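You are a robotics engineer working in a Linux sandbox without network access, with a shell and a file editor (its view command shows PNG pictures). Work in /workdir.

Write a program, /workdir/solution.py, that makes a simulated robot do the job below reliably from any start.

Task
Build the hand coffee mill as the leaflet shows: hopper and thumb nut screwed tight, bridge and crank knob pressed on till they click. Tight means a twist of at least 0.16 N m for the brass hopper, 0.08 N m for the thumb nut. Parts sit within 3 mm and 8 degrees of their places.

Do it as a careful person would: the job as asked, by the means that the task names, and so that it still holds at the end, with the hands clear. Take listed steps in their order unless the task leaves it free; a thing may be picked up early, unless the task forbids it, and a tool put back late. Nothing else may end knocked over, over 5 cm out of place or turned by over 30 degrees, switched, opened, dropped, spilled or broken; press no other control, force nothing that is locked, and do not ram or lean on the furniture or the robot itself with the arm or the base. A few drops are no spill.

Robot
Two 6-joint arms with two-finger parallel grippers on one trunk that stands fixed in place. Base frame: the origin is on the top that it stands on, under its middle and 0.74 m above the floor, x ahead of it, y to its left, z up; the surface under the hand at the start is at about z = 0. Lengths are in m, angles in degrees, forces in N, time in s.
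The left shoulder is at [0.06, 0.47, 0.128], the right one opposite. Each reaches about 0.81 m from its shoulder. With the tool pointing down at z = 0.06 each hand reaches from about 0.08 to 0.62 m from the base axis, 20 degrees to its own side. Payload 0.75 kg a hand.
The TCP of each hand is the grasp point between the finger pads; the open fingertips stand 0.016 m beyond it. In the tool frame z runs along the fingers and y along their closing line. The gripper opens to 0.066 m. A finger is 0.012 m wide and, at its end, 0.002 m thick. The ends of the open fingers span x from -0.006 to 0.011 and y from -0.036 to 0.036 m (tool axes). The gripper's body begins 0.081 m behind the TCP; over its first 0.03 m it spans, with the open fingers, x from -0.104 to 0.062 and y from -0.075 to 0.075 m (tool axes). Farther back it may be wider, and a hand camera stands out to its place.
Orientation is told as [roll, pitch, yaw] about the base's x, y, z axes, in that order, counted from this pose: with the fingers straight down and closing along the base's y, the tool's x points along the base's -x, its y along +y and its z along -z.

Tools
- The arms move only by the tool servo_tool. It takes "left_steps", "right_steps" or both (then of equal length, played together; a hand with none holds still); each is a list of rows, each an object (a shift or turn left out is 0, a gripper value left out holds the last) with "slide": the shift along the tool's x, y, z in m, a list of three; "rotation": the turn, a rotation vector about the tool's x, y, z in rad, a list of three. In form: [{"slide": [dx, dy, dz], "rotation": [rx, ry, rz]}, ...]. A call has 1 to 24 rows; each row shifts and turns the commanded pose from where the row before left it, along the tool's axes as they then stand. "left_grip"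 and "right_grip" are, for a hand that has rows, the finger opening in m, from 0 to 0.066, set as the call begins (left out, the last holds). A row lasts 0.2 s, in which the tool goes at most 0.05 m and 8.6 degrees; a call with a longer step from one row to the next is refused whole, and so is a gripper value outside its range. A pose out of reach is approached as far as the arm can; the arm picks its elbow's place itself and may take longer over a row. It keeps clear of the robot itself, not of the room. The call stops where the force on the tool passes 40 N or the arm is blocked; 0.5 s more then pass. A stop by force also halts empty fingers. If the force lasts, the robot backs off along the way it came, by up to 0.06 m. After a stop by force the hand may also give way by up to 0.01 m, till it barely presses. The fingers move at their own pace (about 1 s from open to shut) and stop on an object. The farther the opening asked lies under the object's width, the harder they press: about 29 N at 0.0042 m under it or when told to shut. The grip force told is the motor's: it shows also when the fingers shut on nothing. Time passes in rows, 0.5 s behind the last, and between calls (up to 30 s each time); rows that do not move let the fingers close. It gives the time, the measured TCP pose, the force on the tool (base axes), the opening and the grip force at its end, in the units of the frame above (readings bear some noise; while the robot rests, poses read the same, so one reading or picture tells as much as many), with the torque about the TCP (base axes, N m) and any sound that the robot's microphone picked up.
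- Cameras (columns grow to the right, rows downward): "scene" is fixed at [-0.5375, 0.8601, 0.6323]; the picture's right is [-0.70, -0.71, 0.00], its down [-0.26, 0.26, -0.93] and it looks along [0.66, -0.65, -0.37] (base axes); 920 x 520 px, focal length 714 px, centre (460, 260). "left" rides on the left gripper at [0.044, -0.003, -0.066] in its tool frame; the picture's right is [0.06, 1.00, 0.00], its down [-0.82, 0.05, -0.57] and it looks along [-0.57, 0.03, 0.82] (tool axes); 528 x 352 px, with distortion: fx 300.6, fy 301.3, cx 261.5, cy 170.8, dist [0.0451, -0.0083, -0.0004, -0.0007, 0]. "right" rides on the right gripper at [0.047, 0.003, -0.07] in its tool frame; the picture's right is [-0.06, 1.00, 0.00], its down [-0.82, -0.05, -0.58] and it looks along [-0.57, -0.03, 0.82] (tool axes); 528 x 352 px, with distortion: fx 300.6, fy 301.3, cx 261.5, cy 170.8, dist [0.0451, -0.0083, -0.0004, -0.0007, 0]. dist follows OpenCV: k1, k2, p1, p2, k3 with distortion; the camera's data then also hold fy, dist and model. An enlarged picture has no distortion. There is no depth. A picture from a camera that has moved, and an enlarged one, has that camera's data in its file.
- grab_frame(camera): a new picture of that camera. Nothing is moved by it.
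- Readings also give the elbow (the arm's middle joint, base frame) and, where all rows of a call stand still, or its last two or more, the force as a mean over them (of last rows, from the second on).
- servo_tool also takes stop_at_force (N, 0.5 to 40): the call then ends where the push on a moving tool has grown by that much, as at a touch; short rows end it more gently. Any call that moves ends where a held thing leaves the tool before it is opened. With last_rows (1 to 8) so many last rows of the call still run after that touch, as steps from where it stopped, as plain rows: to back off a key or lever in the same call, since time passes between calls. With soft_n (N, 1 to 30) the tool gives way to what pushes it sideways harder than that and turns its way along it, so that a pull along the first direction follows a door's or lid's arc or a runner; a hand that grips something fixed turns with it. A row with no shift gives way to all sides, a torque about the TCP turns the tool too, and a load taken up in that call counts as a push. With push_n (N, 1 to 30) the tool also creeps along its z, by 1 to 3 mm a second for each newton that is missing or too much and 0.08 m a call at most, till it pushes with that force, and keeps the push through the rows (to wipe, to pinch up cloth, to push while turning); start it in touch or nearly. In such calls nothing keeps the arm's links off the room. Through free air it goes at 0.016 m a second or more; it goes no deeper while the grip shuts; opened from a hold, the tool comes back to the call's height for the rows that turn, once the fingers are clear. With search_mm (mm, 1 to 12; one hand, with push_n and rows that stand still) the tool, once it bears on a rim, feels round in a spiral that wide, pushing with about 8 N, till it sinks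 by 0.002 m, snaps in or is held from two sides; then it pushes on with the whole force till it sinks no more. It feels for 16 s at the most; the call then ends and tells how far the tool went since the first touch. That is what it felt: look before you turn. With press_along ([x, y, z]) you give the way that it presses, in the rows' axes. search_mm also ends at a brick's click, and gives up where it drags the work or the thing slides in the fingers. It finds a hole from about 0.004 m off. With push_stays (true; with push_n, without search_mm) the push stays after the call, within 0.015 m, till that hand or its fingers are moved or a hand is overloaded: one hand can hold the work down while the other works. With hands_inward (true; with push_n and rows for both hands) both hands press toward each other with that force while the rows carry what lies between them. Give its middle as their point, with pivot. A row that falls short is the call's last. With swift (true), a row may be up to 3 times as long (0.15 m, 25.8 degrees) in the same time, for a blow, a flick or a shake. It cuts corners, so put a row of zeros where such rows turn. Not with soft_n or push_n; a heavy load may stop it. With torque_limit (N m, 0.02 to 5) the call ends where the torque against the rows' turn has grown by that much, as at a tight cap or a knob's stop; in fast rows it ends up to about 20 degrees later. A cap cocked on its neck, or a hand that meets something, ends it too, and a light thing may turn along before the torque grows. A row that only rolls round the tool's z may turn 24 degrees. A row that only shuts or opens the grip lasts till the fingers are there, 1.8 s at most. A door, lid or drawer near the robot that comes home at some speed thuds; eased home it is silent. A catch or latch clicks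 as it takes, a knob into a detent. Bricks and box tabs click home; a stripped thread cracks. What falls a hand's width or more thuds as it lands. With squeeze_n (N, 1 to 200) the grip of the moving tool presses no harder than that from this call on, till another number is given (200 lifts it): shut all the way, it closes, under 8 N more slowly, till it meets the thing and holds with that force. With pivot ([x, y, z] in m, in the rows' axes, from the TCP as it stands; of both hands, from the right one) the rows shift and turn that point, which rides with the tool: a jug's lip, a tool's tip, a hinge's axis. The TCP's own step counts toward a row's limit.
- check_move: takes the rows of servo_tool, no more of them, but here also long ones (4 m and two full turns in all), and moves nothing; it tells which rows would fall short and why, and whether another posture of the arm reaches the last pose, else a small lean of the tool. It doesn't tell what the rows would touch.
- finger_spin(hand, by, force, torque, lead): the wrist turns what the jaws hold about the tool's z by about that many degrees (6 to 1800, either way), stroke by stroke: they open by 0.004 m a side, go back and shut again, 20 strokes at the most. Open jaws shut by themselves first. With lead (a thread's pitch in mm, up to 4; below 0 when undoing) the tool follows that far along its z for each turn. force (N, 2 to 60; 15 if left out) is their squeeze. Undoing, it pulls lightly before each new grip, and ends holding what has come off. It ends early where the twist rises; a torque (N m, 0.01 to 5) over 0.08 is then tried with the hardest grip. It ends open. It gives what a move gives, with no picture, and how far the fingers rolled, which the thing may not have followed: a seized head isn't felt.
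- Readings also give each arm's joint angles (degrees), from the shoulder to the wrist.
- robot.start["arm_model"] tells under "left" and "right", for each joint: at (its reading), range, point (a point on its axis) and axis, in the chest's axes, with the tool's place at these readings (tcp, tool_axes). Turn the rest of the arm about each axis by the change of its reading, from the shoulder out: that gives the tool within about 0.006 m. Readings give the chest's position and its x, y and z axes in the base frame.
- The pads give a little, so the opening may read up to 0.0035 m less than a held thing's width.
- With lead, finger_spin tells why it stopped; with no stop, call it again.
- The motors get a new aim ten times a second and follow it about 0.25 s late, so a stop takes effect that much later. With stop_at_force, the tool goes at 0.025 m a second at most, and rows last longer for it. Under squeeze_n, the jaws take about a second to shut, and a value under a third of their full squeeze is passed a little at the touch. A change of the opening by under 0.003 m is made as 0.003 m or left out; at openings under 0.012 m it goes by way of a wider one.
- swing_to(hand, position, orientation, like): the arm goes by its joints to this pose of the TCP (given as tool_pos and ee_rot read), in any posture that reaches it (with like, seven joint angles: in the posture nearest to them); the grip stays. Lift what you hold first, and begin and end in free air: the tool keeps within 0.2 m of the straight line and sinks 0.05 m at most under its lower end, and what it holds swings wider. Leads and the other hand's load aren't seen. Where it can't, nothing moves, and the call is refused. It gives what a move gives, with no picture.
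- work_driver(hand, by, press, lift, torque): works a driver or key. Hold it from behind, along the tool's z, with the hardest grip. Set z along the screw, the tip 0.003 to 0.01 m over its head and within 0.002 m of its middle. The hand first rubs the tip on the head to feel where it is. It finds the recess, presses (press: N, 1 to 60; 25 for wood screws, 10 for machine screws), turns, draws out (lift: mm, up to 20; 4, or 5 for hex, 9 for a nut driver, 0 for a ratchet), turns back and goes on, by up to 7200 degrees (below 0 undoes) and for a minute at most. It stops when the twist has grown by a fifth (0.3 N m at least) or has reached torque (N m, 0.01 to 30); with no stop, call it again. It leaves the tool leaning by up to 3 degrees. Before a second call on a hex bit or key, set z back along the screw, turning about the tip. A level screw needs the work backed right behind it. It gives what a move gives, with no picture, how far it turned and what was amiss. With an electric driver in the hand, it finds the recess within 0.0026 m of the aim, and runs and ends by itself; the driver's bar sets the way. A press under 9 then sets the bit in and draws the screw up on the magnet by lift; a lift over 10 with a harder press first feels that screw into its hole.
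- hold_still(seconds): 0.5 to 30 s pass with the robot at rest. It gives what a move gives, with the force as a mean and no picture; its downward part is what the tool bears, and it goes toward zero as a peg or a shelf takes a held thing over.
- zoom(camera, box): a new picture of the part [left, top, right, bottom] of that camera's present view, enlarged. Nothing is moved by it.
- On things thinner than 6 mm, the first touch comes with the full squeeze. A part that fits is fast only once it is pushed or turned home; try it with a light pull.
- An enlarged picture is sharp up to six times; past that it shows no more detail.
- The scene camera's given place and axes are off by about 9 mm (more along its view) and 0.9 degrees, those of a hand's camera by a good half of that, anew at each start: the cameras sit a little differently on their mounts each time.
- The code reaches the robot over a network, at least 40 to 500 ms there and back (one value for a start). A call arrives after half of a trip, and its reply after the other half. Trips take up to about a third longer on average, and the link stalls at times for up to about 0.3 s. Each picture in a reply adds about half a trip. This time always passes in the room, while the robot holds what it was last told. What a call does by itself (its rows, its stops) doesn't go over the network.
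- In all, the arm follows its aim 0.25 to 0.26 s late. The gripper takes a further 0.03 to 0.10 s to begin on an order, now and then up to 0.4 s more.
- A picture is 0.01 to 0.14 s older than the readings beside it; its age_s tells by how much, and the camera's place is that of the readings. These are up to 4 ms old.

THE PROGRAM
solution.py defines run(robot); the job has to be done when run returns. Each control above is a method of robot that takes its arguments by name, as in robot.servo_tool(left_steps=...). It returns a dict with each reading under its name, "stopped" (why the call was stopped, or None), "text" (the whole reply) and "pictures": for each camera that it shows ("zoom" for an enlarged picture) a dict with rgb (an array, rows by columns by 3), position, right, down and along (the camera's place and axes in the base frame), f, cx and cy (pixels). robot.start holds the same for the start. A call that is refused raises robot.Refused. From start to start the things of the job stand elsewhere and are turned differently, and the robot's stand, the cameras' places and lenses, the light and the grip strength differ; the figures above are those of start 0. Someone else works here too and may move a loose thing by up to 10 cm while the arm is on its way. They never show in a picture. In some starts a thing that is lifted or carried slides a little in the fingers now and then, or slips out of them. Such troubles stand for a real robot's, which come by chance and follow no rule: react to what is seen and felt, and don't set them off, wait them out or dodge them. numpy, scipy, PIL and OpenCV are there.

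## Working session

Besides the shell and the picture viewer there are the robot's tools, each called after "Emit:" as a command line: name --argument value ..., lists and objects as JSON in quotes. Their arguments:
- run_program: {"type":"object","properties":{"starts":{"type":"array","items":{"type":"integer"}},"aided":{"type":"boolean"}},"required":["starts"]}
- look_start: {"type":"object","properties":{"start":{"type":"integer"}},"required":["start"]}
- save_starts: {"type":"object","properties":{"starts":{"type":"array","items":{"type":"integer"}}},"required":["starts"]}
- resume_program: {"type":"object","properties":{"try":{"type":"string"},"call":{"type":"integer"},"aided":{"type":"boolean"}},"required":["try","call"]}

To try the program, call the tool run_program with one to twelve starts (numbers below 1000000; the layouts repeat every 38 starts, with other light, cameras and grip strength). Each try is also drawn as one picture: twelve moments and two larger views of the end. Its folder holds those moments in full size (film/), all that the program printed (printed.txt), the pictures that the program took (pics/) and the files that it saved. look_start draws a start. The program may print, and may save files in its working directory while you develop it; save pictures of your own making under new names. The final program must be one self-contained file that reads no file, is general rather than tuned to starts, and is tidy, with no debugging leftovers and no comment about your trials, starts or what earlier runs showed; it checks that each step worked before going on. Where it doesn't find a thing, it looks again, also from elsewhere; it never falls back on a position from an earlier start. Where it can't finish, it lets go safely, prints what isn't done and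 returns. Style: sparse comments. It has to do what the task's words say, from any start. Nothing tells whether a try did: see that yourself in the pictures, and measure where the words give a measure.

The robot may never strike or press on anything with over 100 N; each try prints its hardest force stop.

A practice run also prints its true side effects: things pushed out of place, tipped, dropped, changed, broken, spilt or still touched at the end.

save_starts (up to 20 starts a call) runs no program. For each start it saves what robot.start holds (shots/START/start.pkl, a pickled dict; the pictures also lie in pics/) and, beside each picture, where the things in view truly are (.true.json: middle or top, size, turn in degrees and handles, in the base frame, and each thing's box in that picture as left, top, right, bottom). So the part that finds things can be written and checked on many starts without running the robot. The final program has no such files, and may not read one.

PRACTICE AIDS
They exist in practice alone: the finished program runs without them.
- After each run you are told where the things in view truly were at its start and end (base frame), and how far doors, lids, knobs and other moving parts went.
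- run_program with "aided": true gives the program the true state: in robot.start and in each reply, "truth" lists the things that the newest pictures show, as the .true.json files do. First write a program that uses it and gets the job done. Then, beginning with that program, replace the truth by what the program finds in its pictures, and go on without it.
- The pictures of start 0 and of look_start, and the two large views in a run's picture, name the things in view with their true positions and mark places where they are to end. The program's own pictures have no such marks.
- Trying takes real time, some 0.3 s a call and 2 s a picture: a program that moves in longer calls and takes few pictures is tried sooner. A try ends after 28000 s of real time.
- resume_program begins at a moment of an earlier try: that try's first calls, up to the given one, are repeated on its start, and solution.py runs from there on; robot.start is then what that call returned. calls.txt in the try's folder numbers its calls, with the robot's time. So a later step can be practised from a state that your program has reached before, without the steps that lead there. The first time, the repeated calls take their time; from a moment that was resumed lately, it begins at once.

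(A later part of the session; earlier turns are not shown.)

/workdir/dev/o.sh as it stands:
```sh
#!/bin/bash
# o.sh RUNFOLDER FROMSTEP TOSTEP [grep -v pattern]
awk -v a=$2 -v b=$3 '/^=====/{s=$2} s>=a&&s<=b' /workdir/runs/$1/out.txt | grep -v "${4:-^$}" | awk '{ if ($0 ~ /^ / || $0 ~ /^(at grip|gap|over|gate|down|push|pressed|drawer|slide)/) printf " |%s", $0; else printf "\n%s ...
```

Emit:
run_program --starts '[152,154,156,159,160,161,163,165,166,167,172,176]' --aided true

```text
start 152: the program ran to its end; ended at 2447 s after 1071 calls; force stops 0; side effects: none; picture: runs/051_start152/film.png
truly, at the start (base frame, m): mill case middle [0.451, -0.039, 0.045], turned 0.0 degrees; grounds drawer middle [0.138, 0.158, 0.02], turned 17.0 degrees; ball bearing middle [0.251, 0.319, 0.013], turned -165.0 degrees; ball bearing middle [0.28, 0.37, 0.013], turned 20.0 degrees; cone burr middle [0.337, 0.302, 0.019], turned -173.0 degrees; ring burr middle [0.513, 0.279, 0.019], turned 57.0 degrees; hopper lid middle [0.302, -0.317, 0.015], turned 101.0 degrees; spacer middle [0.116, -0.31, 0.004], turned -56.0 degrees; crank middle [0.362, -0.243, 0.024], turned 168.0 degrees; brass hopper middle [0.462, 0.177, 0.04], turned -147.0 degrees; bearing bridge middle [0.146, -0.218, 0.007], turned -60.0 degrees; thumb nut middle [0.456, -0.146, 0.012], turned 2.0 degrees; crank knob middle [0.458, -0.212, 0.025], turned -98.0 degrees; burr board middle [0.36, 0.26, 0.017], turned -90.0 degrees; crank board middle [0.36, -0.29, 0.008], turned -90.0 degrees; mill leaflet middle [0.63, -0.275, 0.133], turned -90.0 degrees
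truly, at the end (base frame, m): mill case middle [0.187, 0.001, 0.045], turned 89.0 degrees; grounds drawer middle [0.203, 0.001, 0.034], turned 89.0 degrees; ball bearing middle [0.187, 0.002, 0.151], turned -147.0 degrees; cone burr middle [0.187, 0.001, 0.096], turned 12.0 degrees; ring burr middle [0.187, 0.001, 0.093], turned 13.0 degrees; hopper lid middle [0.187, 0.001, 0.156], turned 64.0 degrees; spacer middle [0.186, 0.001, 0.165], turned -7.0 degrees; crank middle [0.188, 0.04, 0.181], turned 87.0 degrees; brass hopper middle [0.187, 0.001, 0.111], turned 171.0 degrees; bearing bridge middle [0.187, 0.001, 0.144], turned -132.0 degrees; thumb nut middle [0.186, 0.001, 0.186], turned 46.0 degrees; crank knob middle [0.19, 0.08, 0.191], turned -114.0 degrees; crank board middle [0.36, -0.29, 0.008], turned -90.0 degrees; burr board middle [0.36, 0.26, 0.017], turned -90.0 degrees; mill leaflet middle [0.63, -0.275, 0.133], turned -90.0 degrees
Trouble: the right arm stopped in row 6 (right hand): the held thing left the tool.
The mill is built. 1071 4764

start 154: the program ran to its end; ended at 2149 s after 946 calls; force stops 0; side effects: none; picture: runs/051_start154/film.png
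truly, at the start (base frame, m): mill case middle [0.337, -0.027, 0.045], turned -166.0 degrees; grounds drawer middle [0.287, 0.38, 0.029], turned -54.0 degrees; ball bearing middle [0.109, 0.156, 0.004], turned 152.0 degrees; spindle middle [0.445, 0.345, 0.074], turned -90.0 degrees; cone burr middle [0.372, 0.266, 0.019], turned -52.0 degrees; ring burr middle [0.469, 0.12, 0.019], turned -144.0 degrees; hopper lid middle [0.111, -0.322, 0.006], turned -52.0 degrees; spacer middle [0.197, -0.321, 0.004], turned 99.0 degrees; crank middle [0.327, -0.338, 0.022], turned -69.0 degrees; brass hopper middle [0.493, 0.231, 0.04], turned -153.0 degrees; bearing bridge middle [0.201, -0.212, 0.008], turned -78.0 degrees; thumb nut middle [0.503, -0.265, 0.017], turned -167.0 degrees; crank knob middle [0.417, -0.148, 0.016], turned -120.0 degrees; burr board middle [0.36, 0.26, 0.017], turned -90.0 degrees; crank board middle [0.369, -0.313, 0.008], turned -89.0 degrees; mill leaflet middle [0.632, -0.27, 0.133], turned -90.0 degrees
truly, at the end (base frame, m): mill case middle [0.198, -0.001, 0.045], turned 87.0 degrees; spindle middle [0.198, -0.001, 0.124], turned 82.0 degrees; cone burr middle [0.198, -0.001, 0.096], turned 122.0 degrees; ring burr middle [0.198, -0.002, 0.093], turned -164.0 degrees; hopper lid middle [0.198, -0.001, 0.156], turned 155.0 degrees; spacer middle [0.198, -0.001, 0.165], turned 82.0 degrees; crank middle [0.2, 0.038, 0.181], turned 86.0 degrees; brass hopper middle [0.198, -0.001, 0.111], turned 155.0 degrees; bearing bridge middle [0.198, -0.001, 0.143], turned -138.0 degrees; thumb nut middle [0.198, 0.0, 0.186], turned 75.0 degrees; crank knob middle [0.202, 0.078, 0.191], turned -105.0 degrees; crank board middle [0.369, -0.313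, 0.008], turned -89.0 degrees; burr board middle [0.36, 0.26, 0.017], turned -90.0 degrees; mill leaflet middle [0.632, -0.27, 0.133], turned -90.0 degrees
The mill is built. 946 4528

start 156: the program ran to its end; ended at 2278 s after 1193 calls; force stops 1, the hardest at 40 N; side effects: none; picture: runs/051_start156/film.png
truly, at the start (base frame, m): mill case middle [0.32, -0.018, 0.045], turned 4.0 degrees; grounds drawer middle [0.278, 0.34, 0.029], turned 55.0 degrees; ball bearing middle [0.168, 0.145, 0.004], turned 115.0 degrees; ball bearing middle [0.265, 0.211, 0.013], turned 85.0 degrees; spindle middle [0.453, 0.363, 0.074], turned -88.0 degrees; cone burr middle [0.452, 0.29, 0.019], turned -103.0 degrees; ring burr middle [0.339, 0.196, 0.022], turned -68.0 degrees; hopper lid middle [0.219, -0.268, 0.012], turned 33.0 degrees; crank middle [0.379, -0.302, 0.026], turned -63.0 degrees; brass hopper middle [0.46, 0.138, 0.038], turned -47.0 degrees; bearing bridge middle [0.183, -0.158, 0.007], turned 70.0 degrees; thumb nut middle [0.456, -0.182, 0.017], turned 41.0 degrees; crank knob middle [0.357, -0.169, 0.025], turned -50.0 degrees; crank board middle [0.37, -0.293, 0.008], turned -89.0 degrees; burr board middle [0.372, 0.275, 0.017], turned -88.0 degrees; mill leaflet middle [0.626, -0.27, 0.133], turned -89.0 degrees
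truly, at the end (base frame, m): mill case middle [0.203, -0.012, 0.045], turned 92.0 degrees; grounds drawer middle [0.222, -0.011, 0.034], turned 92.0 degrees; ball bearing middle [0.204, -0.01, 0.097], turned 165.0 degrees; ring burr middle [0.203, -0.012, 0.093], turned -96.0 degrees; hopper lid middle [0.204, -0.014, 0.172], turned -153.0 degrees; crank middle [0.227, 0.015, 0.199], turned 53.0 degrees; brass hopper middle [0.203, -0.012, 0.111], turned -100.0 degrees; bearing bridge middle [0.203, -0.012, 0.143], turned 43.0 degrees; thumb nut middle [0.203, -0.016, 0.203], turned 161.0 degrees; crank knob middle [0.357, -0.169, 0.025], turned -50.0 degrees; crank board middle [0.37, -0.293, 0.008], turned -89.0 degrees; burr board middle [0.372, 0.275, 0.017], turned -88.0 degrees; mill leaflet middle [0.626, -0.27, 0.133], turned -89.0 degrees
truly, parts that move: tasting box lid flap turns from 90 (shut) to 0 (open) degrees: 0 at the start, 0 to 0 on the way, 0 at the end
Trouble: the right arm stopped in row 1 (right hand): the held thing left the tool.
Trouble: the thumb nut is not in its seat.
Trouble: the right arm stopped in row 6 (right hand): the held thing left the tool.
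Trouble: the thumb nut is not to be found.
Trouble: the thumb nut is not to be found.
Trouble: the thumb nut is not to be found.
Trouble: the thumb nut is not to be found.
Not done from the thumb nut

start 159: the program ran to its end; ended at 2142 s after 1107 calls; force stops 0; side effects: none; picture: runs/051_start159/film.png
truly, at the start (base frame, m): mill case middle [0.416, -0.017, 0.045], turned 96.0 degrees; grounds drawer middle [0.213, 0.367, 0.028], turned 161.0 degrees; ball bearing middle [0.133, 0.129, 0.004], turned 12.0 degrees; ball bearing middle [0.175, 0.146, 0.004], turned 98.0 degrees; spindle middle [0.445, 0.345, 0.074], turned -90.0 degrees; cone burr middle [0.32, 0.132, 0.019], turned 44.0 degrees; ring burr middle [0.451, 0.164, 0.022], turned -170.0 degrees; hopper lid middle [0.122, -0.221, 0.006], turned -88.0 degrees; spacer middle [0.245, -0.394, 0.013], turned -112.0 degrees; crank middle [0.401, -0.234, 0.026], turned 74.0 degrees; brass hopper middle [0.51, 0.396, 0.036], turned 59.0 degrees; bearing bridge middle [0.298, -0.276, 0.016], turned 140.0 degrees; thumb nut middle [0.387, -0.332, 0.017], turned 18.0 degrees; crank knob middle [0.321, -0.424, 0.025], turned -140.0 degrees; crank board middle [0.366, -0.295, 0.008], turned -89.0 degrees; burr board middle [0.36, 0.26, 0.017], turned -90.0 degrees
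truly, at the end (base frame, m): mill case middle [0.19, 0.001, 0.045], turned 91.0 degrees; grounds drawer middle [0.206, 0.002, 0.034], turned 91.0 degrees; cone burr middle [0.19, 0.001, 0.097], turned -120.0 degrees; ring burr middle [0.19, 0.001, 0.093], turned 139.0 degrees; hopper lid middle [0.19, 0.001, 0.156], turned 170.0 degrees; spacer middle [0.189, 0.001, 0.165], turned -82.0 degrees; crank middle [0.191, 0.04, 0.181], turned 88.0 degrees; brass hopper middle [0.19, 0.001, 0.111], turned -15.0 degrees; bearing bridge middle [0.19, 0.001, 0.143], turned 111.0 degrees; thumb nut middle [0.189, 0.001, 0.186], turned -57.0 degrees; crank knob middle [0.192, 0.08, 0.19], turned -80.0 degrees; crank board middle [0.366, -0.295, 0.008], turned -89.0 degrees; burr board middle [0.36, 0.26, 0.017], turned -90.0 degrees; mill leaflet middle [0.63, -0.275, 0.133], turned -90.0 degrees
Trouble: the right arm stopped in row 5 (right hand): the held thing left the tool.
Trouble: the drawer does not go into its opening.
The mill is built. 1107 5133

start 160: the program ran to its end; ended at 2004 s after 966 calls; force stops 0; side effects: none; picture: runs/051_start160/film.png
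truly, at the start (base frame, m): mill case middle [0.44, -0.001, 0.045], turned -180.0 degrees; grounds drawer middle [0.263, 0.136, 0.027], turned -109.0 degrees; ball bearing middle [0.249, 0.352, 0.013], turned -39.0 degrees; ball bearing middle [0.159, 0.208, 0.004], turned -150.0 degrees; spindle middle [0.467, 0.343, 0.074], turned -95.0 degrees; cone burr middle [0.506, 0.228, 0.019], turned 103.0 degrees; ring burr middle [0.506, 0.124, 0.019], turned -176.0 degrees; hopper lid middle [0.305, -0.403, 0.015], turned 13.0 degrees; spacer middle [0.175, -0.365, 0.004], turned 119.0 degrees; crank middle [0.384, -0.179, 0.024], turned -138.0 degrees; brass hopper middle [0.423, 0.204, 0.04], turned -69.0 degrees; bearing bridge middle [0.134, -0.203, 0.007], turned 166.0 degrees; thumb nut middle [0.439, -0.398, 0.017], turned 124.0 degrees; crank knob middle [0.411, -0.263, 0.025], turned -106.0 degrees; crank board middle [0.37, -0.299, 0.008], turned -88.0 degrees; burr board middle [0.374, 0.266, 0.017], turned -95.0 degrees
truly, at the end (base frame, m): mill case middle [0.207, 0.001, 0.045], turned 91.0 degrees; grounds drawer middle [0.223, 0.002, 0.034], turned 92.0 degrees; cone burr middle [0.207, 0.001, 0.096], turned -17.0 degrees; ring burr middle [0.207, 0.001, 0.093], turned 117.0 degrees; hopper lid middle [0.206, 0.002, 0.156], turned 24.0 degrees; spacer middle [0.206, 0.002, 0.165], turned 96.0 degrees; crank middle [0.205, 0.041, 0.181], turned 91.0 degrees; brass hopper middle [0.207, 0.001, 0.111], turned -174.0 degrees; bearing bridge middle [0.207, 0.001, 0.143], turned 97.0 degrees; thumb nut middle [0.206, 0.002, 0.186], turned 109.0 degrees; crank knob middle [0.204, 0.081, 0.19], turned -103.0 degrees; crank board middle [0.37, -0.299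, 0.008], turned -88.0 degrees; burr board middle [0.374, 0.266, 0.017], turned -95.0 degrees; mill leaflet middle [0.632, -0.263, 0.133], turned -90.0 degrees
The mill is built. 966 4161

start 161: the program ran to its end; ended at 2886 s after 1421 calls; force stops 0; side effects: none; picture: runs/051_start161/film.png
truly, at the start (base frame, m): mill case middle [0.331, -0.003, 0.045], turned -42.0 degrees; grounds drawer middle [0.231, 0.337, 0.029], turned 10.0 degrees; ball bearing middle [0.298, 0.245, 0.013], turned 38.0 degrees; ball bearing middle [0.153, 0.28, 0.004], turned -60.0 degrees; spindle middle [0.445, 0.345, 0.074], turned -90.0 degrees; cone burr middle [0.431, 0.14, 0.019], turned -87.0 degrees; ring burr middle [0.39, 0.368, 0.022], turned 33.0 degrees; hopper lid middle [0.227, -0.301, 0.015], turned 18.0 degrees; spacer middle [0.21, -0.374, 0.004], turned 92.0 degrees; crank middle [0.33, -0.368, 0.022], turned 118.0 degrees; brass hopper middle [0.489, 0.262, 0.04], turned 172.0 degrees; bearing bridge middle [0.249, -0.163, 0.016], turned -55.0 degrees; thumb nut middle [0.404, -0.212, 0.017], turned 28.0 degrees; crank knob middle [0.412, -0.136, 0.014], turned -172.0 degrees; crank board middle [0.36, -0.29, 0.008], turned -90.0 degrees; burr board middle [0.36, 0.26, 0.017], turned -90.0 degrees
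truly, at the end (base frame, m): mill case middle [0.22, -0.031, 0.045], turned 69.0 degrees; grounds drawer middle [0.236, -0.038, 0.034], turned 68.0 degrees; ball bearing middle [0.149, -0.048, 0.086], turned 86.0 degrees; spindle middle [0.117, -0.049, 0.056], turned -121.0 degrees; cone burr middle [0.116, -0.049, 0.054], turned -88.0 degrees; ring burr middle [0.22, -0.031, 0.093], turned -46.0 degrees; hopper lid middle [0.094, -0.049, 0.033], turned 101.0 degrees; crank middle [0.048, -0.043, 0.042], turned 166.0 degrees; brass hopper middle [0.22, -0.031, 0.111], turned 90.0 degrees; bearing bridge middle [0.103, -0.049, 0.042], turned -138.0 degrees; thumb nut middle [0.072, -0.05, 0.013], turned 36.0 degrees; crank knob middle [0.412, -0.136, 0.014], turned -172.0 degrees; crank board middle [0.36, -0.29, 0.008], turned -90.0 degrees; burr board middle [0.36, 0.26, 0.017], turned -90.0 degrees; mill leaflet middle [0.63, -0.275, 0.133], turned -90.0 degrees
truly, parts that move: tasting box lid flap turns from 90 (shut) to 0 (open) degrees: 0 at the start, 0 to 0 on the way, 0 at the end
Trouble: the mill was not where it had been.
Trouble: the thumb nut is not tight.
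Trouble: the mill was not where it had been.
Trouble: the mill was not where it had been.
Trouble: the thumb nut is not in its seat.
Trouble: the thumb nut is not to be found.
Not done from the thumb nut

start 163: the program ran to its end; ended at 2392 s after 958 calls; force stops 0; side effects: none; picture: runs/051_start163/film.png
truly, at the start (base frame, m): mill case middle [0.42, -0.025, 0.045], turned -67.0 degrees; grounds drawer middle [0.302, 0.384, 0.029], turned 17.0 degrees; ball bearing middle [0.146, 0.163, 0.004], turned 82.0 degrees; ball bearing middle [0.279, 0.143, 0.013], turned 106.0 degrees; spindle middle [0.506, 0.301, 0.074], turned -103.0 degrees; cone burr middle [0.428, 0.26, 0.019], turned -141.0 degrees; ring burr middle [0.359, 0.129, 0.022], turned -78.0 degrees; hopper lid middle [0.09, -0.237, 0.006], turned 52.0 degrees; spacer middle [0.182, -0.198, 0.004], turned -94.0 degrees; crank middle [0.394, -0.249, 0.027], turned -80.0 degrees; brass hopper middle [0.499, 0.137, 0.04], turned -177.0 degrees; bearing bridge middle [0.296, -0.413, 0.016], turned 155.0 degrees; thumb nut middle [0.362, -0.168, 0.017], turned -19.0 degrees; crank knob middle [0.414, -0.327, 0.025], turned -177.0 degrees; crank board middle [0.36, -0.29, 0.008], turned -90.0 degrees; burr board middle [0.404, 0.238, 0.017], turned -103.0 degrees
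truly, at the end (base frame, m): mill case middle [0.194, -0.001, 0.045], turned 95.0 degrees; grounds drawer middle [0.211, 0.0, 0.034], turned 96.0 degrees; cone burr middle [0.195, -0.002, 0.096], turned 122.0 degrees; ring burr middle [0.194, -0.001, 0.093], turned -103.0 degrees; hopper lid middle [0.195, -0.001, 0.156], turned -8.0 degrees; spacer middle [0.194, -0.001, 0.165], turned -67.0 degrees; crank middle [0.191, 0.038, 0.181], turned 95.0 degrees; brass hopper middle [0.194, -0.001, 0.111], turned 158.0 degrees; bearing bridge middle [0.194, -0.001, 0.143], turned -90.0 degrees; thumb nut middle [0.194, -0.001, 0.186], turned -59.0 degrees; crank knob middle [0.187, 0.078, 0.19], turned -142.0 degrees; crank board middle [0.36, -0.29, 0.008], turned -90.0 degrees; burr board middle [0.404, 0.238, 0.017], turned -103.0 degrees; mill leaflet middle [0.624, -0.284, 0.133], turned -89.0 degrees
The mill is built. 958 5055

start 165: the program ran to its end; ended at 1907 s after 909 calls; force stops 0; side effects: none; picture: runs/051_start165/film.png
truly, at the start (base frame, m): mill case middle [0.302, -0.018, 0.045], turned -5.0 degrees; grounds drawer middle [0.282, 0.328, 0.029], turned -134.0 degrees; ball bearing middle [0.052, 0.13, 0.004], turned 167.0 degrees; ball bearing middle [0.109, 0.127, 0.004], turned -165.0 degrees; spindle middle [0.447, 0.377, 0.074], turned -75.0 degrees; cone burr middle [0.387, 0.159, 0.019], turned 13.0 degrees; ring burr middle [0.463, 0.173, 0.022], turned -24.0 degrees; hopper lid middle [0.124, -0.149, 0.006], turned 94.0 degrees; spacer middle [0.069, -0.219, 0.004], turned 73.0 degrees; crank middle [0.328, -0.429, 0.021], turned 88.0 degrees; brass hopper middle [0.504, 0.326, 0.04], turned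 -7.0 degrees; bearing bridge middle [0.3, -0.182, 0.016], turned -73.0 degrees; thumb nut middle [0.379, -0.314, 0.017], turned 122.0 degrees; crank knob middle [0.499, -0.186, 0.025], turned -61.0 degrees; crank board middle [0.36, -0.29, 0.008], turned -90.0 degrees; burr board middle [0.387, 0.272, 0.017], turned -75.0 degrees
truly, at the end (base frame, m): mill case middle [0.194, 0.001, 0.045], turned 94.0 degrees; grounds drawer middle [0.21, 0.001, 0.034], turned 94.0 degrees; cone burr middle [0.194, 0.001, 0.096], turned -142.0 degrees; ring burr middle [0.194, 0.001, 0.093], turned -70.0 degrees; hopper lid middle [0.194, 0.0, 0.156], turned 106.0 degrees; spacer middle [0.193, 0.0, 0.165], turned 34.0 degrees; crank middle [0.192, 0.039, 0.181], turned 92.0 degrees; brass hopper middle [0.194, 0.001, 0.111], turned -73.0 degrees; bearing bridge middle [0.194, 0.001, 0.143], turned 21.0 degrees; thumb nut middle [0.193, 0.0, 0.186], turned 52.0 degrees; crank knob middle [0.19, 0.079, 0.191], turned -49.0 degrees; crank board middle [0.36, -0.29, 0.008], turned -90.0 degrees; burr board middle [0.387, 0.272, 0.017], turned -75.0 degrees; mill leaflet middle [0.63, -0.275, 0.133], turned -90.0 degrees
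The mill is built. 909 4161

start 166: the program ran to its end; ended at 1901 s after 902 calls; force stops 0; side effects: none; picture: runs/051_start166/film.png
truly, at the start (base frame, m): mill case middle [0.332, -0.009, 0.045], turned 43.0 degrees; grounds drawer middle [0.245, 0.271, 0.029], turned -90.0 degrees; ball bearing middle [0.173, 0.213, 0.004], turned 102.0 degrees; ball bearing middle [0.225, 0.183, 0.013], turned -171.0 degrees; spindle middle [0.445, 0.348, 0.074], turned -90.0 degrees; cone burr middle [0.479, 0.391, 0.019], turned 158.0 degrees; ring burr middle [0.496, 0.234, 0.022], turned 116.0 degrees; hopper lid middle [0.27, -0.262, 0.015], turned 105.0 degrees; spacer middle [0.081, -0.3, 0.004], turned -41.0 degrees; crank middle [0.336, -0.197, 0.022], turned 2.0 degrees; brass hopper middle [0.403, 0.252, 0.04], turned -73.0 degrees; bearing bridge middle [0.159, -0.158, 0.007], turned 100.0 degrees; thumb nut middle [0.363, -0.305, 0.017], turned 18.0 degrees; crank knob middle [0.42, -0.382, 0.025], turned 144.0 degrees; crank board middle [0.371, -0.256, 0.008], turned -87.0 degrees; burr board middle [0.359, 0.263, 0.017], turned -90.0 degrees
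truly, at the end (base frame, m): mill case middle [0.197, 0.005, 0.045], turned 95.0 degrees; grounds drawer middle [0.214, 0.006, 0.034], turned 95.0 degrees; spindle middle [0.197, 0.005, 0.124], turned 90.0 degrees; cone burr middle [0.197, 0.005, 0.096], turned 1.0 degrees; ring burr middle [0.197, 0.004, 0.093], turned 70.0 degrees; hopper lid middle [0.197, 0.005, 0.156], turned 46.0 degrees; spacer middle [0.197, 0.005, 0.166], turned -134.0 degrees; crank middle [0.194, 0.044, 0.18], turned 94.0 degrees; brass hopper middle [0.197, 0.005, 0.111], turned -110.0 degrees; bearing bridge middle [0.197, 0.005, 0.143], turned 175.0 degrees; thumb nut middle [0.197, 0.006, 0.186], turned -55.0 degrees; crank knob middle [0.191, 0.084, 0.189], turned -177.0 degrees; burr board middle [0.359, 0.263, 0.017], turned -90.0 degrees; crank board middle [0.371, -0.256, 0.008], turned -87.0 degrees; mill leaflet middle [0.63, -0.275, 0.133], turned -90.0 degrees
The mill is built. 902 4319

start 167: the program ran to its end; ended at 1903 s after 946 calls; force stops 0; side effects: none; picture: runs/051_start167/film.png
truly, at the start (base frame, m): mill case middle [0.279, -0.04, 0.045], turned 124.0 degrees; grounds drawer middle [0.134, 0.16, 0.024], turned -123.0 degrees; ball bearing middle [0.213, 0.282, 0.013], turned 156.0 degrees; ball bearing middle [0.253, 0.154, 0.013], turned -168.0 degrees; spindle middle [0.381, 0.328, 0.074], turned -80.0 degrees; cone burr middle [0.433, 0.169, 0.019], turned 154.0 degrees; ring burr middle [0.276, 0.288, 0.022], turned 118.0 degrees; hopper lid middle [0.009, -0.186, 0.006], turned -160.0 degrees; spacer middle [0.246, -0.402, 0.013], turned 86.0 degrees; crank middle [0.296, -0.281, 0.026], turned 19.0 degrees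; brass hopper middle [0.334, 0.14, 0.04], turned 43.0 degrees; bearing bridge middle [0.225, -0.205, 0.016], turned -90.0 degrees; thumb nut middle [0.383, -0.277, 0.017], turned -19.0 degrees; crank knob middle [0.441, -0.39, 0.025], turned -38.0 degrees; burr board middle [0.313, 0.229, 0.017], turned -80.0 degrees; crank board middle [0.31, -0.29, 0.008], turned -90.0 degrees
truly, at the end (base frame, m): mill case middle [0.188, 0.003, 0.045], turned 95.0 degrees; cone burr middle [0.189, 0.003, 0.096], turned 41.0 degrees; ring burr middle [0.189, 0.002, 0.093], turned 94.0 degrees; hopper lid middle [0.188, 0.002, 0.156], turned 108.0 degrees; spacer middle [0.188, 0.003, 0.165], turned 118.0 degrees; crank middle [0.187, 0.042, 0.181], turned 91.0 degrees; brass hopper middle [0.188, 0.003, 0.111], turned 13.0 degrees; bearing bridge middle [0.188, 0.003, 0.143], turned -145.0 degrees; thumb nut middle [0.188, 0.003, 0.186], turned -51.0 degrees; crank knob middle [0.187, 0.082, 0.191], turned 12.0 degrees; crank board middle [0.31, -0.29, 0.008], turned -90.0 degrees; burr board middle [0.313, 0.229, 0.017], turned -80.0 degrees; mill leaflet middle [0.581, -0.264, 0.133], turned -90.0 degrees
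The mill is built. 946 4217

start 172: the program ran to its end; ended at 2259 s after 1099 calls; force stops 0; side effects: none; picture: runs/051_start172/film.png
truly, at the start (base frame, m): mill case middle [0.401, -0.012, 0.045], turned -140.0 degrees; grounds drawer middle [0.218, 0.148, 0.027], turned -41.0 degrees; ball bearing middle [0.133, 0.276, 0.004], turned -166.0 degrees; ball bearing middle [0.208, 0.4, 0.004], turned 99.0 degrees; spindle middle [0.467, 0.35, 0.074], turned -92.0 degrees; ring burr middle [0.506, 0.286, 0.022], turned -136.0 degrees; hopper lid middle [0.136, -0.21, 0.006], turned 13.0 degrees; spacer middle [0.306, -0.239, 0.013], turned -2.0 degrees; crank middle [0.392, -0.157, 0.008], turned -1.0 degrees; brass hopper middle [0.481, 0.187, 0.04], turned 41.0 degrees; bearing bridge middle [0.179, -0.334, 0.007], turned -164.0 degrees; thumb nut middle [0.448, -0.402, 0.017], turned 158.0 degrees; crank knob middle [0.453, -0.327, 0.025], turned 92.0 degrees; burr board middle [0.378, 0.269, 0.017], turned -92.0 degrees; crank board middle [0.365, -0.313, 0.008], turned -90.0 degrees; mill leaflet middle [0.63, -0.275, 0.133], turned -90.0 degrees
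truly, at the end (base frame, m): mill case middle [0.192, 0.004, 0.045], turned 85.0 degrees; spindle middle [0.192, 0.004, 0.124], turned -96.0 degrees; ring burr middle [0.192, 0.004, 0.093], turned 172.0 degrees; hopper lid middle [0.192, 0.004, 0.156], turned -59.0 degrees; spacer middle [0.191, 0.004, 0.165], turned -64.0 degrees; crank middle [0.196, 0.043, 0.181], turned 83.0 degrees; brass hopper middle [0.192, 0.004, 0.111], turned -24.0 degrees; bearing bridge middle [0.192, 0.004, 0.143], turned -59.0 degrees; thumb nut middle [0.191, 0.005, 0.186], turned -100.0 degrees; crank knob middle [0.2, 0.083, 0.19], turned 124.0 degrees; crank board middle [0.365, -0.313, 0.008], turned -90.0 degrees; burr board middle [0.378, 0.269, 0.017], turned -92.0 degrees; mill leaflet middle [0.63, -0.275, 0.133], turned -90.0 degrees
truly, parts that move: tasting box lid flap turns from 90 (shut) to 0 (open) degrees: 0 at the start, 0 to 0 on the way, 0 at the end
The mill is built. 1099 4703

start 176: the program ran to its end; ended at 2302 s after 1042 calls; force stops 0; side effects: none; picture: runs/051_start176/film.png
truly, at the start (base frame, m): mill case middle [0.423, 0.015, 0.045], turned -49.0 degrees; grounds drawer middle [0.291, 0.302, 0.029], turned -94.0 degrees; ball bearing middle [0.28, 0.151, 0.013], turned -64.0 degrees; ball bearing middle [0.147, 0.12, 0.004], turned 65.0 degrees; spindle middle [0.445, 0.345, 0.074], turned -90.0 degrees; cone burr middle [0.531, 0.263, 0.01], turned 38.0 degrees; ring burr middle [0.364, 0.397, 0.02], turned -42.0 degrees; hopper lid middle [0.092, -0.319, 0.006], turned 112.0 degrees; spacer middle [0.174, -0.332, 0.004], turned -14.0 degrees; crank middle [0.313, -0.164, 0.022], turned -8.0 degrees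; brass hopper middle [0.413, 0.266, 0.04], turned 2.0 degrees; bearing bridge middle [0.146, -0.157, 0.007], turned -30.0 degrees; thumb nut middle [0.508, -0.308, 0.013], turned 55.0 degrees; crank knob middle [0.391, -0.319, 0.025], turned 24.0 degrees; burr board middle [0.36, 0.26, 0.017], turned -90.0 degrees; crank board middle [0.36, -0.29, 0.008], turned -90.0 degrees
truly, at the end (base frame, m): mill case middle [0.194, 0.0, 0.045], turned 94.0 degrees; grounds drawer middle [0.21, 0.001, 0.034], turned 94.0 degrees; spindle middle [0.193, 0.0, 0.124], turned 29.0 degrees; cone burr middle [0.193, 0.0, 0.096], turned -178.0 degrees; ring burr middle [0.194, 0.0, 0.093], turned -139.0 degrees; hopper lid middle [0.193, 0.0, 0.156], turned -65.0 degrees; spacer middle [0.193, 0.0, 0.166], turned -101.0 degrees; crank middle [0.191, 0.039, 0.181], turned 92.0 degrees; brass hopper middle [0.194, 0.0, 0.111], turned -58.0 degrees; bearing bridge middle [0.194, 0.0, 0.143], turned -97.0 degrees; thumb nut middle [0.192, 0.0, 0.186], turned 127.0 degrees; crank knob middle [0.19, 0.079, 0.19], turned 41.0 degrees; crank board middle [0.36, -0.29, 0.008], turned -90.0 degrees; burr board middle [0.36, 0.26, 0.017], turned -90.0 degrees; mill leaflet middle [0.63, -0.275, 0.133], turned -90.0 degrees
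truly, parts that move: tasting box lid flap turns from 90 (shut) to 0 (open) degrees: 0 at the start, 0 to 0 on the way, 0 at the end
The mill is built. 1042 4820
```

```bash
cd /workdir; W=1100 dev/o.sh 051_start156 4 13 "^grip|^stroke" | cut -c1-1100
```

```text
===== 4 the lower bearing call 233 t 960 | see#235 bearing 0.89 
examined bearing 0.89 0.77 1 bearing [259.7 211.0 14.1] 179.4
grip bearing 0.62 (0.00 0.034 [51.6 4.6 121.0 2.6 52.6 -5.1]) | see#237 bearing 0.93 119 [-0.48 0.08 0.88 -0.11 -0.05 -0.00] |at grip [0.04 -0.22 0.24] |gap 20.0 | held#244 bearing 0.90 102 [0.01 -0.07 -0.23 0.02 0.21 0.00] | see#246 mill 0.82 170 [0.09 -0.59 -0.97 0.06 0.10 0.17] | held#247 bearing 0.95 102 [0.02 -0.02 0.01 -0.14 -0.05 -0.00] |over 0.080 [-0.2 0.4 2.5 0.3 0.1 0.0] |gate 0.080 0 -3.5 |down 0.075 1.55 |push 7.0 -0.33 7.7 |push 7.0 -0.39 8.5 |push 14.0 -0.48 14.5 |push 21.0 -0.57 22.3 |pressed bearing -0.57
TRUE case [198.0 -4.0] y92 t0 z0..90 | drawer [16.0 1.0] y92 t0 z14..54 | bearing [0.00 -1.00] y76 t0 z76..84
===== 5 the spindle call 266 t 1022 | see#268 spindle 0.84 
examined spindle 0.84 0.62 1 spindle [450.4 363.9 71.5] 1.21
grip spindle 0.57 (0.00 0.020 [14.3 9.8 89.5 2.6 78.9 2.7]) | see#270 spindle 0.82 146 [-1.8 -0.4 2.0 -0.4 0.1 0] |at grip [0.08 0.19 -1.04] |gap 6.6 | held#277 spindle 0.81 106 [1.7 -0.8 0.9 -0.6 -1.3 0] | see#281 mill 0.78 256 [-0.56 -0.01 0.06 0.00 -0.09 -0.01] | held#282 spindle 0.81 112 [0.03 -0.21 -0.60 0.01 0.06 -0.00] |over 0.084 [-0.9 0.3 1.8 0.1 0 0] |gate 0.084 0 -3.2 |down 0.078 2.83 |push 7.0 48.7 9.7 |push 7.0 48.7 6.9 |push 14.0 45.3 16.4 |push 14.0 45.2 18.8 |push 21.0 32.6 16.7 |push 21.0 27.1 16.4 |push 21.0 23.4 18.8 |push 21.0 17.3 20.3 |push 21.0 17.0 19.7 |push 26.0 6.8 21.1 |push 26.0 6.5 28.0 |push 7.0 7.2 2.28 |push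 7.0 7.0 13.8 |push 14.0 6.9 14.9 |push 21.0 6.7 23.9 |push 26.0 6.6 24.3 |pressed spindle 6.6 |push 7.4 6.6 9.2 |push 7.4 6.4 7.2 |push 14.7 6.2 17.0 |push 22.1 5.9 20.0 |push 27.3 5.8 24.5 |pressed spindle 5.8 |push 7.7 6.8 7.1 |push 7.7 6.7 11.4 |push 15.4 6.5 15.9 |push 23.1 6.3 21.9 |push 28.6 6.9 99 |pressed spindle 6.9 |push 8.0 2.00 4.9 |push 8.0 0.124 11.0 |push 8.0 0.017 10.2 |push 16.1 -0.56 16.1 |push 24.1 -0.76 25.3 |pressed spindle -0
TRUE case [198.0 -4.0] y92 t0 z0..90 | drawer [16.0 1.0] y92 t0 z14..54 | bearing [0.00 -1.00] y75 t0 z76..84 | spindle [0.00 -1.00] y-162 t0 z59..188
===== 6 the cone burr call 334 t 1195 | see#336 cone burr 0.70 
examined cone burr 0.70 0 1 cone burr [447.1 291.1 21.0] 0.41
grip cone burr 0.57 (0.00 0.040 [24.0 20.0 96.4 2.6 61.9 -2.6]) | see#338 cone burr 0.78 125 [0.1 -0.4 2.1 -0.3 -0.1 0] |at grip [1.10 -0.78 0.28] |gap 25.9 | held#346 cone burr 0.77 98 [-0.84 0.43 -0.12 0.03 0.41 -0.00] | see#349 mill 0.71 164 [-0.45 0.64 0.54 -0.04 0.11 0.12] | held#350 cone burr 0.81 98 [-0.04 -0.01 -0.04 -0.05 0.11 -0.00] | built#351 spindle 0.81 103 [0.52 -0.76 0.01 0.10 -0.23 -0.00] |over 0.189 [-0.1 0 2.3 0.2 0.0 0.1] |gate 0.189 0 -8.5 |down 0.160 -2.24 |down 0.138 -1.13 |down 0.115 -0.45 |down 0.093 0.92 |push 7.0 1.16 5.7 |push 7.0 -0.73 11.7 |push 7.0 -0.87 9.4 |push 14.0 -0.90 17.5 |push 21.0 -1.07 18.4 |pressed cone burr -1.07
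TRUE case [198.0 -4.0] y92 t0 z0..90 | drawer [16.0 1.0] y92 t0 z14..54 | bearing [0.00 -1.00] y77 t0 z76..84 | spindle [0.00 -1.00] y-160 t0 z59..188 | burr [0.00 -1.00] y-161 t0 z86..106
===== 7 the ring burr call 373 t 1299 | see#375 ring burr 0.89 | open end 59
examined ring burr 0.89 0 1 ring burr [334.8 196.3 22.3] 0.46
grip ring burr 0.57 (0.00 0.058 [44.0 13.1 105.8 2.6 59.4 2.4]) | see#377 ring burr 0.86 187 [-0.40 0.16 0.92 -0.20 -0.22 0.02] |at grip [-1.4 -0.4 -0.9] |gap 45.2 | held#387 ring burr 0.85 177 [0.09 -0.16 -0.01 -0.14 0.10 0.01] | see#389 mill 0.73 135 [0.09 -0.85 -0.26 -0.05 -0.00 -0.26] | held#390 ring burr 0.82 177 [-0.03 0.01 0.03 -0.04 0.02 0.01] |over 0.090 [0.3 -1.3 5.4 -0.3 0.0 0.1] |gate 0.090 0 -5.2 |down 0.079 4.4 |push 7.0 -0.239 4.3 |push 7.0 -0.75 10.2 |push 14.0 -0.60 15.7 |push 21.0 -0.65 19.6 |pressed ring burr -0.65
TRUE case [198.0 -4.0] y92 t0 z0..90 | drawer [16.0 1.0] y92 t0 z14..54 | bearing [0.00 -1.00] y76 t0 z76..84 | spindle [0.00 -1.00] y-161 t0 z59..188 | burr [0.00 -1.00] y-162 t0 z86..106 | burr [0.00 -1.00] y-96 t0 z80..106
===== 8 the hopper call 408 t 1392 | see#410 hopper 0.84 | open end 35 | see#412 hopper 0.83 | open end 76
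examined hopper 0.83 0 2 hopper [454.9 138.6 39.1] 16.3
grip hopper 2.13 (0.00 0.066 [44.6 50.5 37.3 -8.9 102.4 2.5]) | see#414 hopper 0.83 181 [-0.3 0.2 1.5 -0.3 -0.2 0] |at grip [-0.44 -0.36 -0.24] |gap 59.6 | held#423 hopper 0.71 220 [0.14 -0.25 0.66 0.34 0.19 0.04] | see#427 mill 0.80 87 [-0.00 0.09 -0.02 0.15 -0.04 0.35] | held#428 hopper 0.67 220 [0.03 0.03 0.01 0.02 -0.04 -0.00] |over 0.090 [-1.0 -0.6 2.8 -0.1 0.1 -0.1] |gate 0.090 0 -0.72 | see#437 mill 0.67 176 [0.67 -0.11 0.22 -0.06 -0.05 -0.07] | held#438 hopper 0.72 209 [0 2.6 0.2 4.4 0.0 -0.1] |over 0.090 [0.0 0.1 3.2 -0.1 0 0.0] |gate 0.090 1 -4.0 |down 0.085 1.00
stroke 0 False -160.1 0.095 idle 0.094 58.7 [1.1 0.1 -1.9]
stroke 1 False -160.2 0.111 idle 0.073 58.8 [1.3 -0.4 -2.2]
stroke 2 True 58.0 -0.39 idle 0.123 58.7 [1.6 0.3 -1.3] | twist 58.1 0.170 58.7 [0.5 -0.7 -1.4] 11.8 | twist 57.3 0.36 58.7 [0.3 -0.5 -1.4] 11.1 | mean 0.194 | twist 56.3 0.38 58.7 [-0.1 -0.4 -1.4] 7.0 | mean 0.214 | twist 55.4 0.42 58.7 [-0.1 -0.4 -1.4] 15.0 | mean 0.34 | see#492 mill 0.41 464 [-0.57 0.35 -0.83 0.03 0.08 -1.05] | built#493 hopper 0.77 173 [-1.1 -0.7 -5.6 -0.4 -0.1 0.0]
TRUE case [197.0 -4.0] y92 t0 z0..90 | drawer [16.0 1.0] y92 t0 z14..54 | bearing [0.00 0.00] y74 t0 z76..84 | spindle [0.00 0.00] y-162 t0 z59..188 | burr [0.00 0.00] y-163 t0 z86..106 | burr [0.00 0.00] y-96 t0 z80..106 | hopper [0.00 0.00] y-101 t0 z80..142
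===== 9 the bridge call 494 t 1674 | see#497 bridge 0.85 
examined bridge 0.85 0 1 bridge [177.5 -158.1 7.4] 0.089
grip bridge 1.57 (0.00 0.066 [67.8 6.2 119.4 3.6 53.6 7.2]) | see#499 bridge 0.88 267 [-0.55 0.41 0.62 0.04 0.12 0.00] |at grip [0.53 -0.46 -0.15] |gap 58.0 | held#509 bridge 0.88 254 [-0.41 -0.43 0.10 -0.03 -0.05 -0.01] | see#512 mill 0.77 55 [1.01 -1.16 0.83 -0.12 0.01 -0.28] | held#513 bridge 0.88 254 [0.00 0.00 -0.02 0.02 -0.01 -0.01] | built#514 spindle 0.58 17 [0.55 0.73 -0.00 -0.01 0.35 0.00] |over 0.185 [0.1 0.1 3.4 0.1 0 0] |gate 0.185 0 -5.3 |over 0.142 [0.3 0.0 3.2 0.2 -0.1 0.2] |gate 0.142 0 -2.86 |down 0.137 2.66 |push 7.0 3.4 7.4 |push 7.0 3.4 4.3 |push 14.0 2.97 17.4 |push 21.0 1.77 20.5 True |pressed bridge 1.77
TRUE case [197.0 -4.0] y92 t0 z0..90 | drawer [16.0 1.0] y92 t0 z14..54 | bearing [0.00 0.00] y74 t0 z76..84 | spindle [0.00 0.00] y-162 t0 z59..188 | burr [0.00 0.00] y-163 t0 z86..106 | burr [0.00 0.00] y-96 t0 z80..106 | hopper [0.00 0.00] y-101 t0 z80..142 | bridge [0.00 0.00] y42 t0 z136..150
===== 10 the upper bearing call 535 t 1764 | see#538 bearing 0.88 
examined bearing 0.88 0.70 1 bearing [162.8 145.5 4.4] 0.227
grip bearing 0.48 (0.00 0.034 [71.6 7.8 118.7 2.6 51.7 -0.1]) | see#540 bearing 0.92 118 [-0.13 -0.19 -0.04 -0.01 -0.11 0.00] |at grip [0.09 -0.22 -1.07] |gap 20.4 | held#547 bearing 0.92 104 [-0.01 -0.02 -0.04 0.03 0.11 -0.00] | see#550 mill 0.82 209 [-0.63 0.49 1.01 -0.05 -0.11 0.23] | held#551 bearing 0.86 104 [0.01 -0.02 -0.04 -0.07 -0.05 -0.00] | built#552 spindle 0.68 72 [0.26 0.45 0.01 0.05 -0.64 -0.00] |over 0.189 [0.3 -0.1 3.3 -0.1 0 0.0] |gate 0.189 0 -7.1 |down 0.166 1.67 |down 0.149 15.9 |push 7.0 18.9 2.28 |push 7.0 18.7 5.0 |push 14.0 17.0 13.2 |push 14.0 16.4 13.9 |push 21.0 8.9 13.5 |push 21.0 8.7 20.3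 |push 26.0 2.42 19.1 |push 26.0 1.94 25.9 |pressed bearing 1.94 |push 7.4 2.87 8.6 |push 7.4 2.82 14.6 |push 14.7 2.58 13.1 |push 22.1 -0.245 19.3 |pressed bearing -0.245
TRUE case [197.0 -4.0] y92 t0 z0..90 | drawer [16.0 1.0] y92 t0 z14..54 | bearing [1.00 0.00] y105 t1 z147..155 | bearing [0.00 0.00] y74 t0 z76..84 | spindle [0.00 0.00] y-163 t0 z59..188 | burr [0.00 0.00] y-164 t0 z86..106 | burr [0.00 0.00] y-96 t0 z80..106 | hopper [0.00 0.00] y-101 t0 z80..142 | bridge [0.00 0.00] y42 t0 z136..150
===== 11 the lid call 582 t 1903 | see#585 lid 0.78 | open end 40 | see#587 lid 0.77 | open end 82
examined lid 0.77 0 2 lid [215.3 -268.5 11.4] 14.1
grip lid 2.15 (0.00 0.066 [62.4 -12.4 142.5 -14.3 43.3 -4.5]) | see#589 lid 0.84 140 [-0.5 1.7 0.0 -0.4 0.9 -0.1] |at grip [0.17 0.36 -0.53] |gap 58.8 | held#595 lid 0.82 128 [-0.33 -0.91 -0.37 0.13 0.14 0.04] | see#598 mill 0.88 21 [1.8 -1.5 0.1 0.0 0.1 -0.6] | held#599 lid 0.80 128 [-0.01 -0.02 0.02 -0.06 0.03 0.01] | built#600 spindle 0.00 [0.00 0.00 0.00 0.00 0.00 0.00] |over 0.183 [0 -0.6 2.6 -0.1 0 0.1] |gate 0.183 0 -6.9 |down 0.163 3.3 |down 0.149 3.4 |push 7.0 1.35 9.3 |push 7.0 1.18 7.8 |push 14.0 1.11 12.6 |push 21.0 1.07 22.3 |pressed lid 1.07
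TRUE case [197.0 -4.0] y92 t0 z0..90 | drawer [16.0 1.0] y92 t0 z14..54 | bearing [0.00 1.00] y105 t1 z147..155 | bearing [0.00 0.00] y74 t0 z76..84 | spindle [0.00 0.00] y-163 t0 z59..188 | burr [0.00 0.00] y-96 t0 z80..106 | lid [0.00 1.00] y-19 t0 z150..161 | hopper [0.00 0.00] y-101 t0 z80..142 | bridge [0.00 0.00] y42 t0 z136..150
===== 12 the spacer call 619 t 2015 | see#621 spacer 0.91 
examined spacer 0.91 0 1 spacer [123.1 -334.9 5.0] 0.46
grip spacer 25.7 (16.0 0.030 [71.3 -13.1 145.8 -1.7 61.9 -16.3]) | see#623 spacer 0.91 60 [-0.4 1.4 0.7 0.2 0.0 0.0] |at grip [0.21 -0.29 -0.05] |gap 16.6 | held#630 spacer 0.73 52 [-0.21 -0.18 -0.26 0.52 -0.72 -0.24] | see#633 mill 0.74 126 [0.6 -2.3 0.9 -0.4 0.1 0.1] | held#634 spacer 0.70 54 [-0.05 0.00 0.16 -0.16 0.13 -0.05] | built#635 spindle 0.70 73 [1.6 -0.9 0.0 -0.4 -1.1 0.0] |over 0.189 [0.4 0.9 3.2 0.2 -0.1 -0.2] |gate 0.189 0 -6.5 |down 0.171 2.69 |down 0.160 1.49 |push 7.0 0.35 4.0 |push 7.0 0.200 15.3 |push 14.0 0.123 16.1 |push 21.0 0.082 21.1 |pressed spacer 0.082
TRUE case [197.0 -4.0] y92 t0 z0..90 | drawer [16.0 1.0] y92 t0 z14..54 | bearing [1.00 0.00] y105 t1 z147..155 | bearing [0.00 0.00] y74 t0 z76..84 | spindle [0.00 0.00] y-163 t0 z59..188 | burr [0.00 0.00] y-96 t0 z80..106 | lid [0.00 1.00] y-19 t0 z150..161 | spacer [0.00 0.00] y-47 t0 z161..169 | hopper [0.00 0.00] y-101 t0 z80..142 | bridge [0.00 0.00] y42 t0 z136..150
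===== 13 the crank call 657 t 2146 | see#659 crank 0.76 | see#661 crank 0.71 
examined crank 0.71 0.36 2 crank [376.0 -301.6 24.0] 6.7
grip crank 8.8 (0.00 0.022 [26.0 3.6 117.6 8.9 52.8 85.4]) | see#663 crank 0.60 137 [-1.9 0.3 0.4 -0.5 4.2 0.4] |at grip [-0.28 0.73 0.01] |gap 10.8 | held#672 crank 0.65 142 [-0.02 0.53 -0.14 0.08 -0.38 0.09] | see#676 mill 0.86 44 [0.87 1.17 0.05 0.31 -0.19 -0.32] | held#677 crank 0.72 141 [-0.01 0.06 -0.07 0.55 -0.24 -0.20] | built#678 spindle 0.00 [0.00 0.00 0.00 0.00 0.00 0.00] |over 0.189 [-0.3 0.5 2.1 -0.1 0.0 0] |gate 0.189 0 -0.206 | see#688 mill 0.90 42 [0.80 1.23 0.11 0.35 -0.19 -0.28] | held#689 crank 0.70 142 [-0.1 -0.1 0.6 -1.4 -0.2 -0.2] | built#690 spindle 0.00 [0.00 0.00 0.00 0.00 0.00 0.00] |over 0.189 [0.4 -0.4 3.0 0.0 0.1 -0.2] |gate 0.189 1 -0.28 |over 0.189 [-0.54 0.56 0.60 -0.28 0.16 -0.04] |gate 0.189 2 -1.14 |over 0.189 [0.0 -1.5 2.2 0.0 0 0.1] |gate 0.189 3 -1.00 |over 0.189 [-1.5 0 3.9 0.0 0.1 0.3] |gate 0.189 4 -0.99 |over 0.189 [1.0 -0.5 1.9 -0.3 0 -0.1] |gate 0.189 5 -5.6 |over 0.178 [1.1 0 2.8 0.1 0.1 0.0] |gate 0.178 0 -2.84 |over 0.178 [-7.0 -1.7 2.7 0 -0.1 20.1] |gate 0.178 1 -2.13 |over 0.178 [8.0 -2.0 3.1 -0.1 -0.2 -19.6] |gate 0.178 2 -6.6 |down 0
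TRUE case [197.0 -4.0] y92 t0 z0..90 | drawer [16.0 1.0] y92 t0 z14..54 | bearing [0.00 0.00] y87 t0 z76..84 | spindle [0.00 0.00] y-150 t0 z59..188 | burr [0.00 0.00] y-96 t0 z80..106 | lid [1.00 0.00] y-11 t0 z150..161 | spacer [0.00 0.00] y-38 t0 z161..170 | crank [1.0 40.0] y90 t7 z160..197 | hopper [0.00 0.00] y-101 t0 z80..142 | bridge [0.00 0.00] y42 t0 z136..150
```

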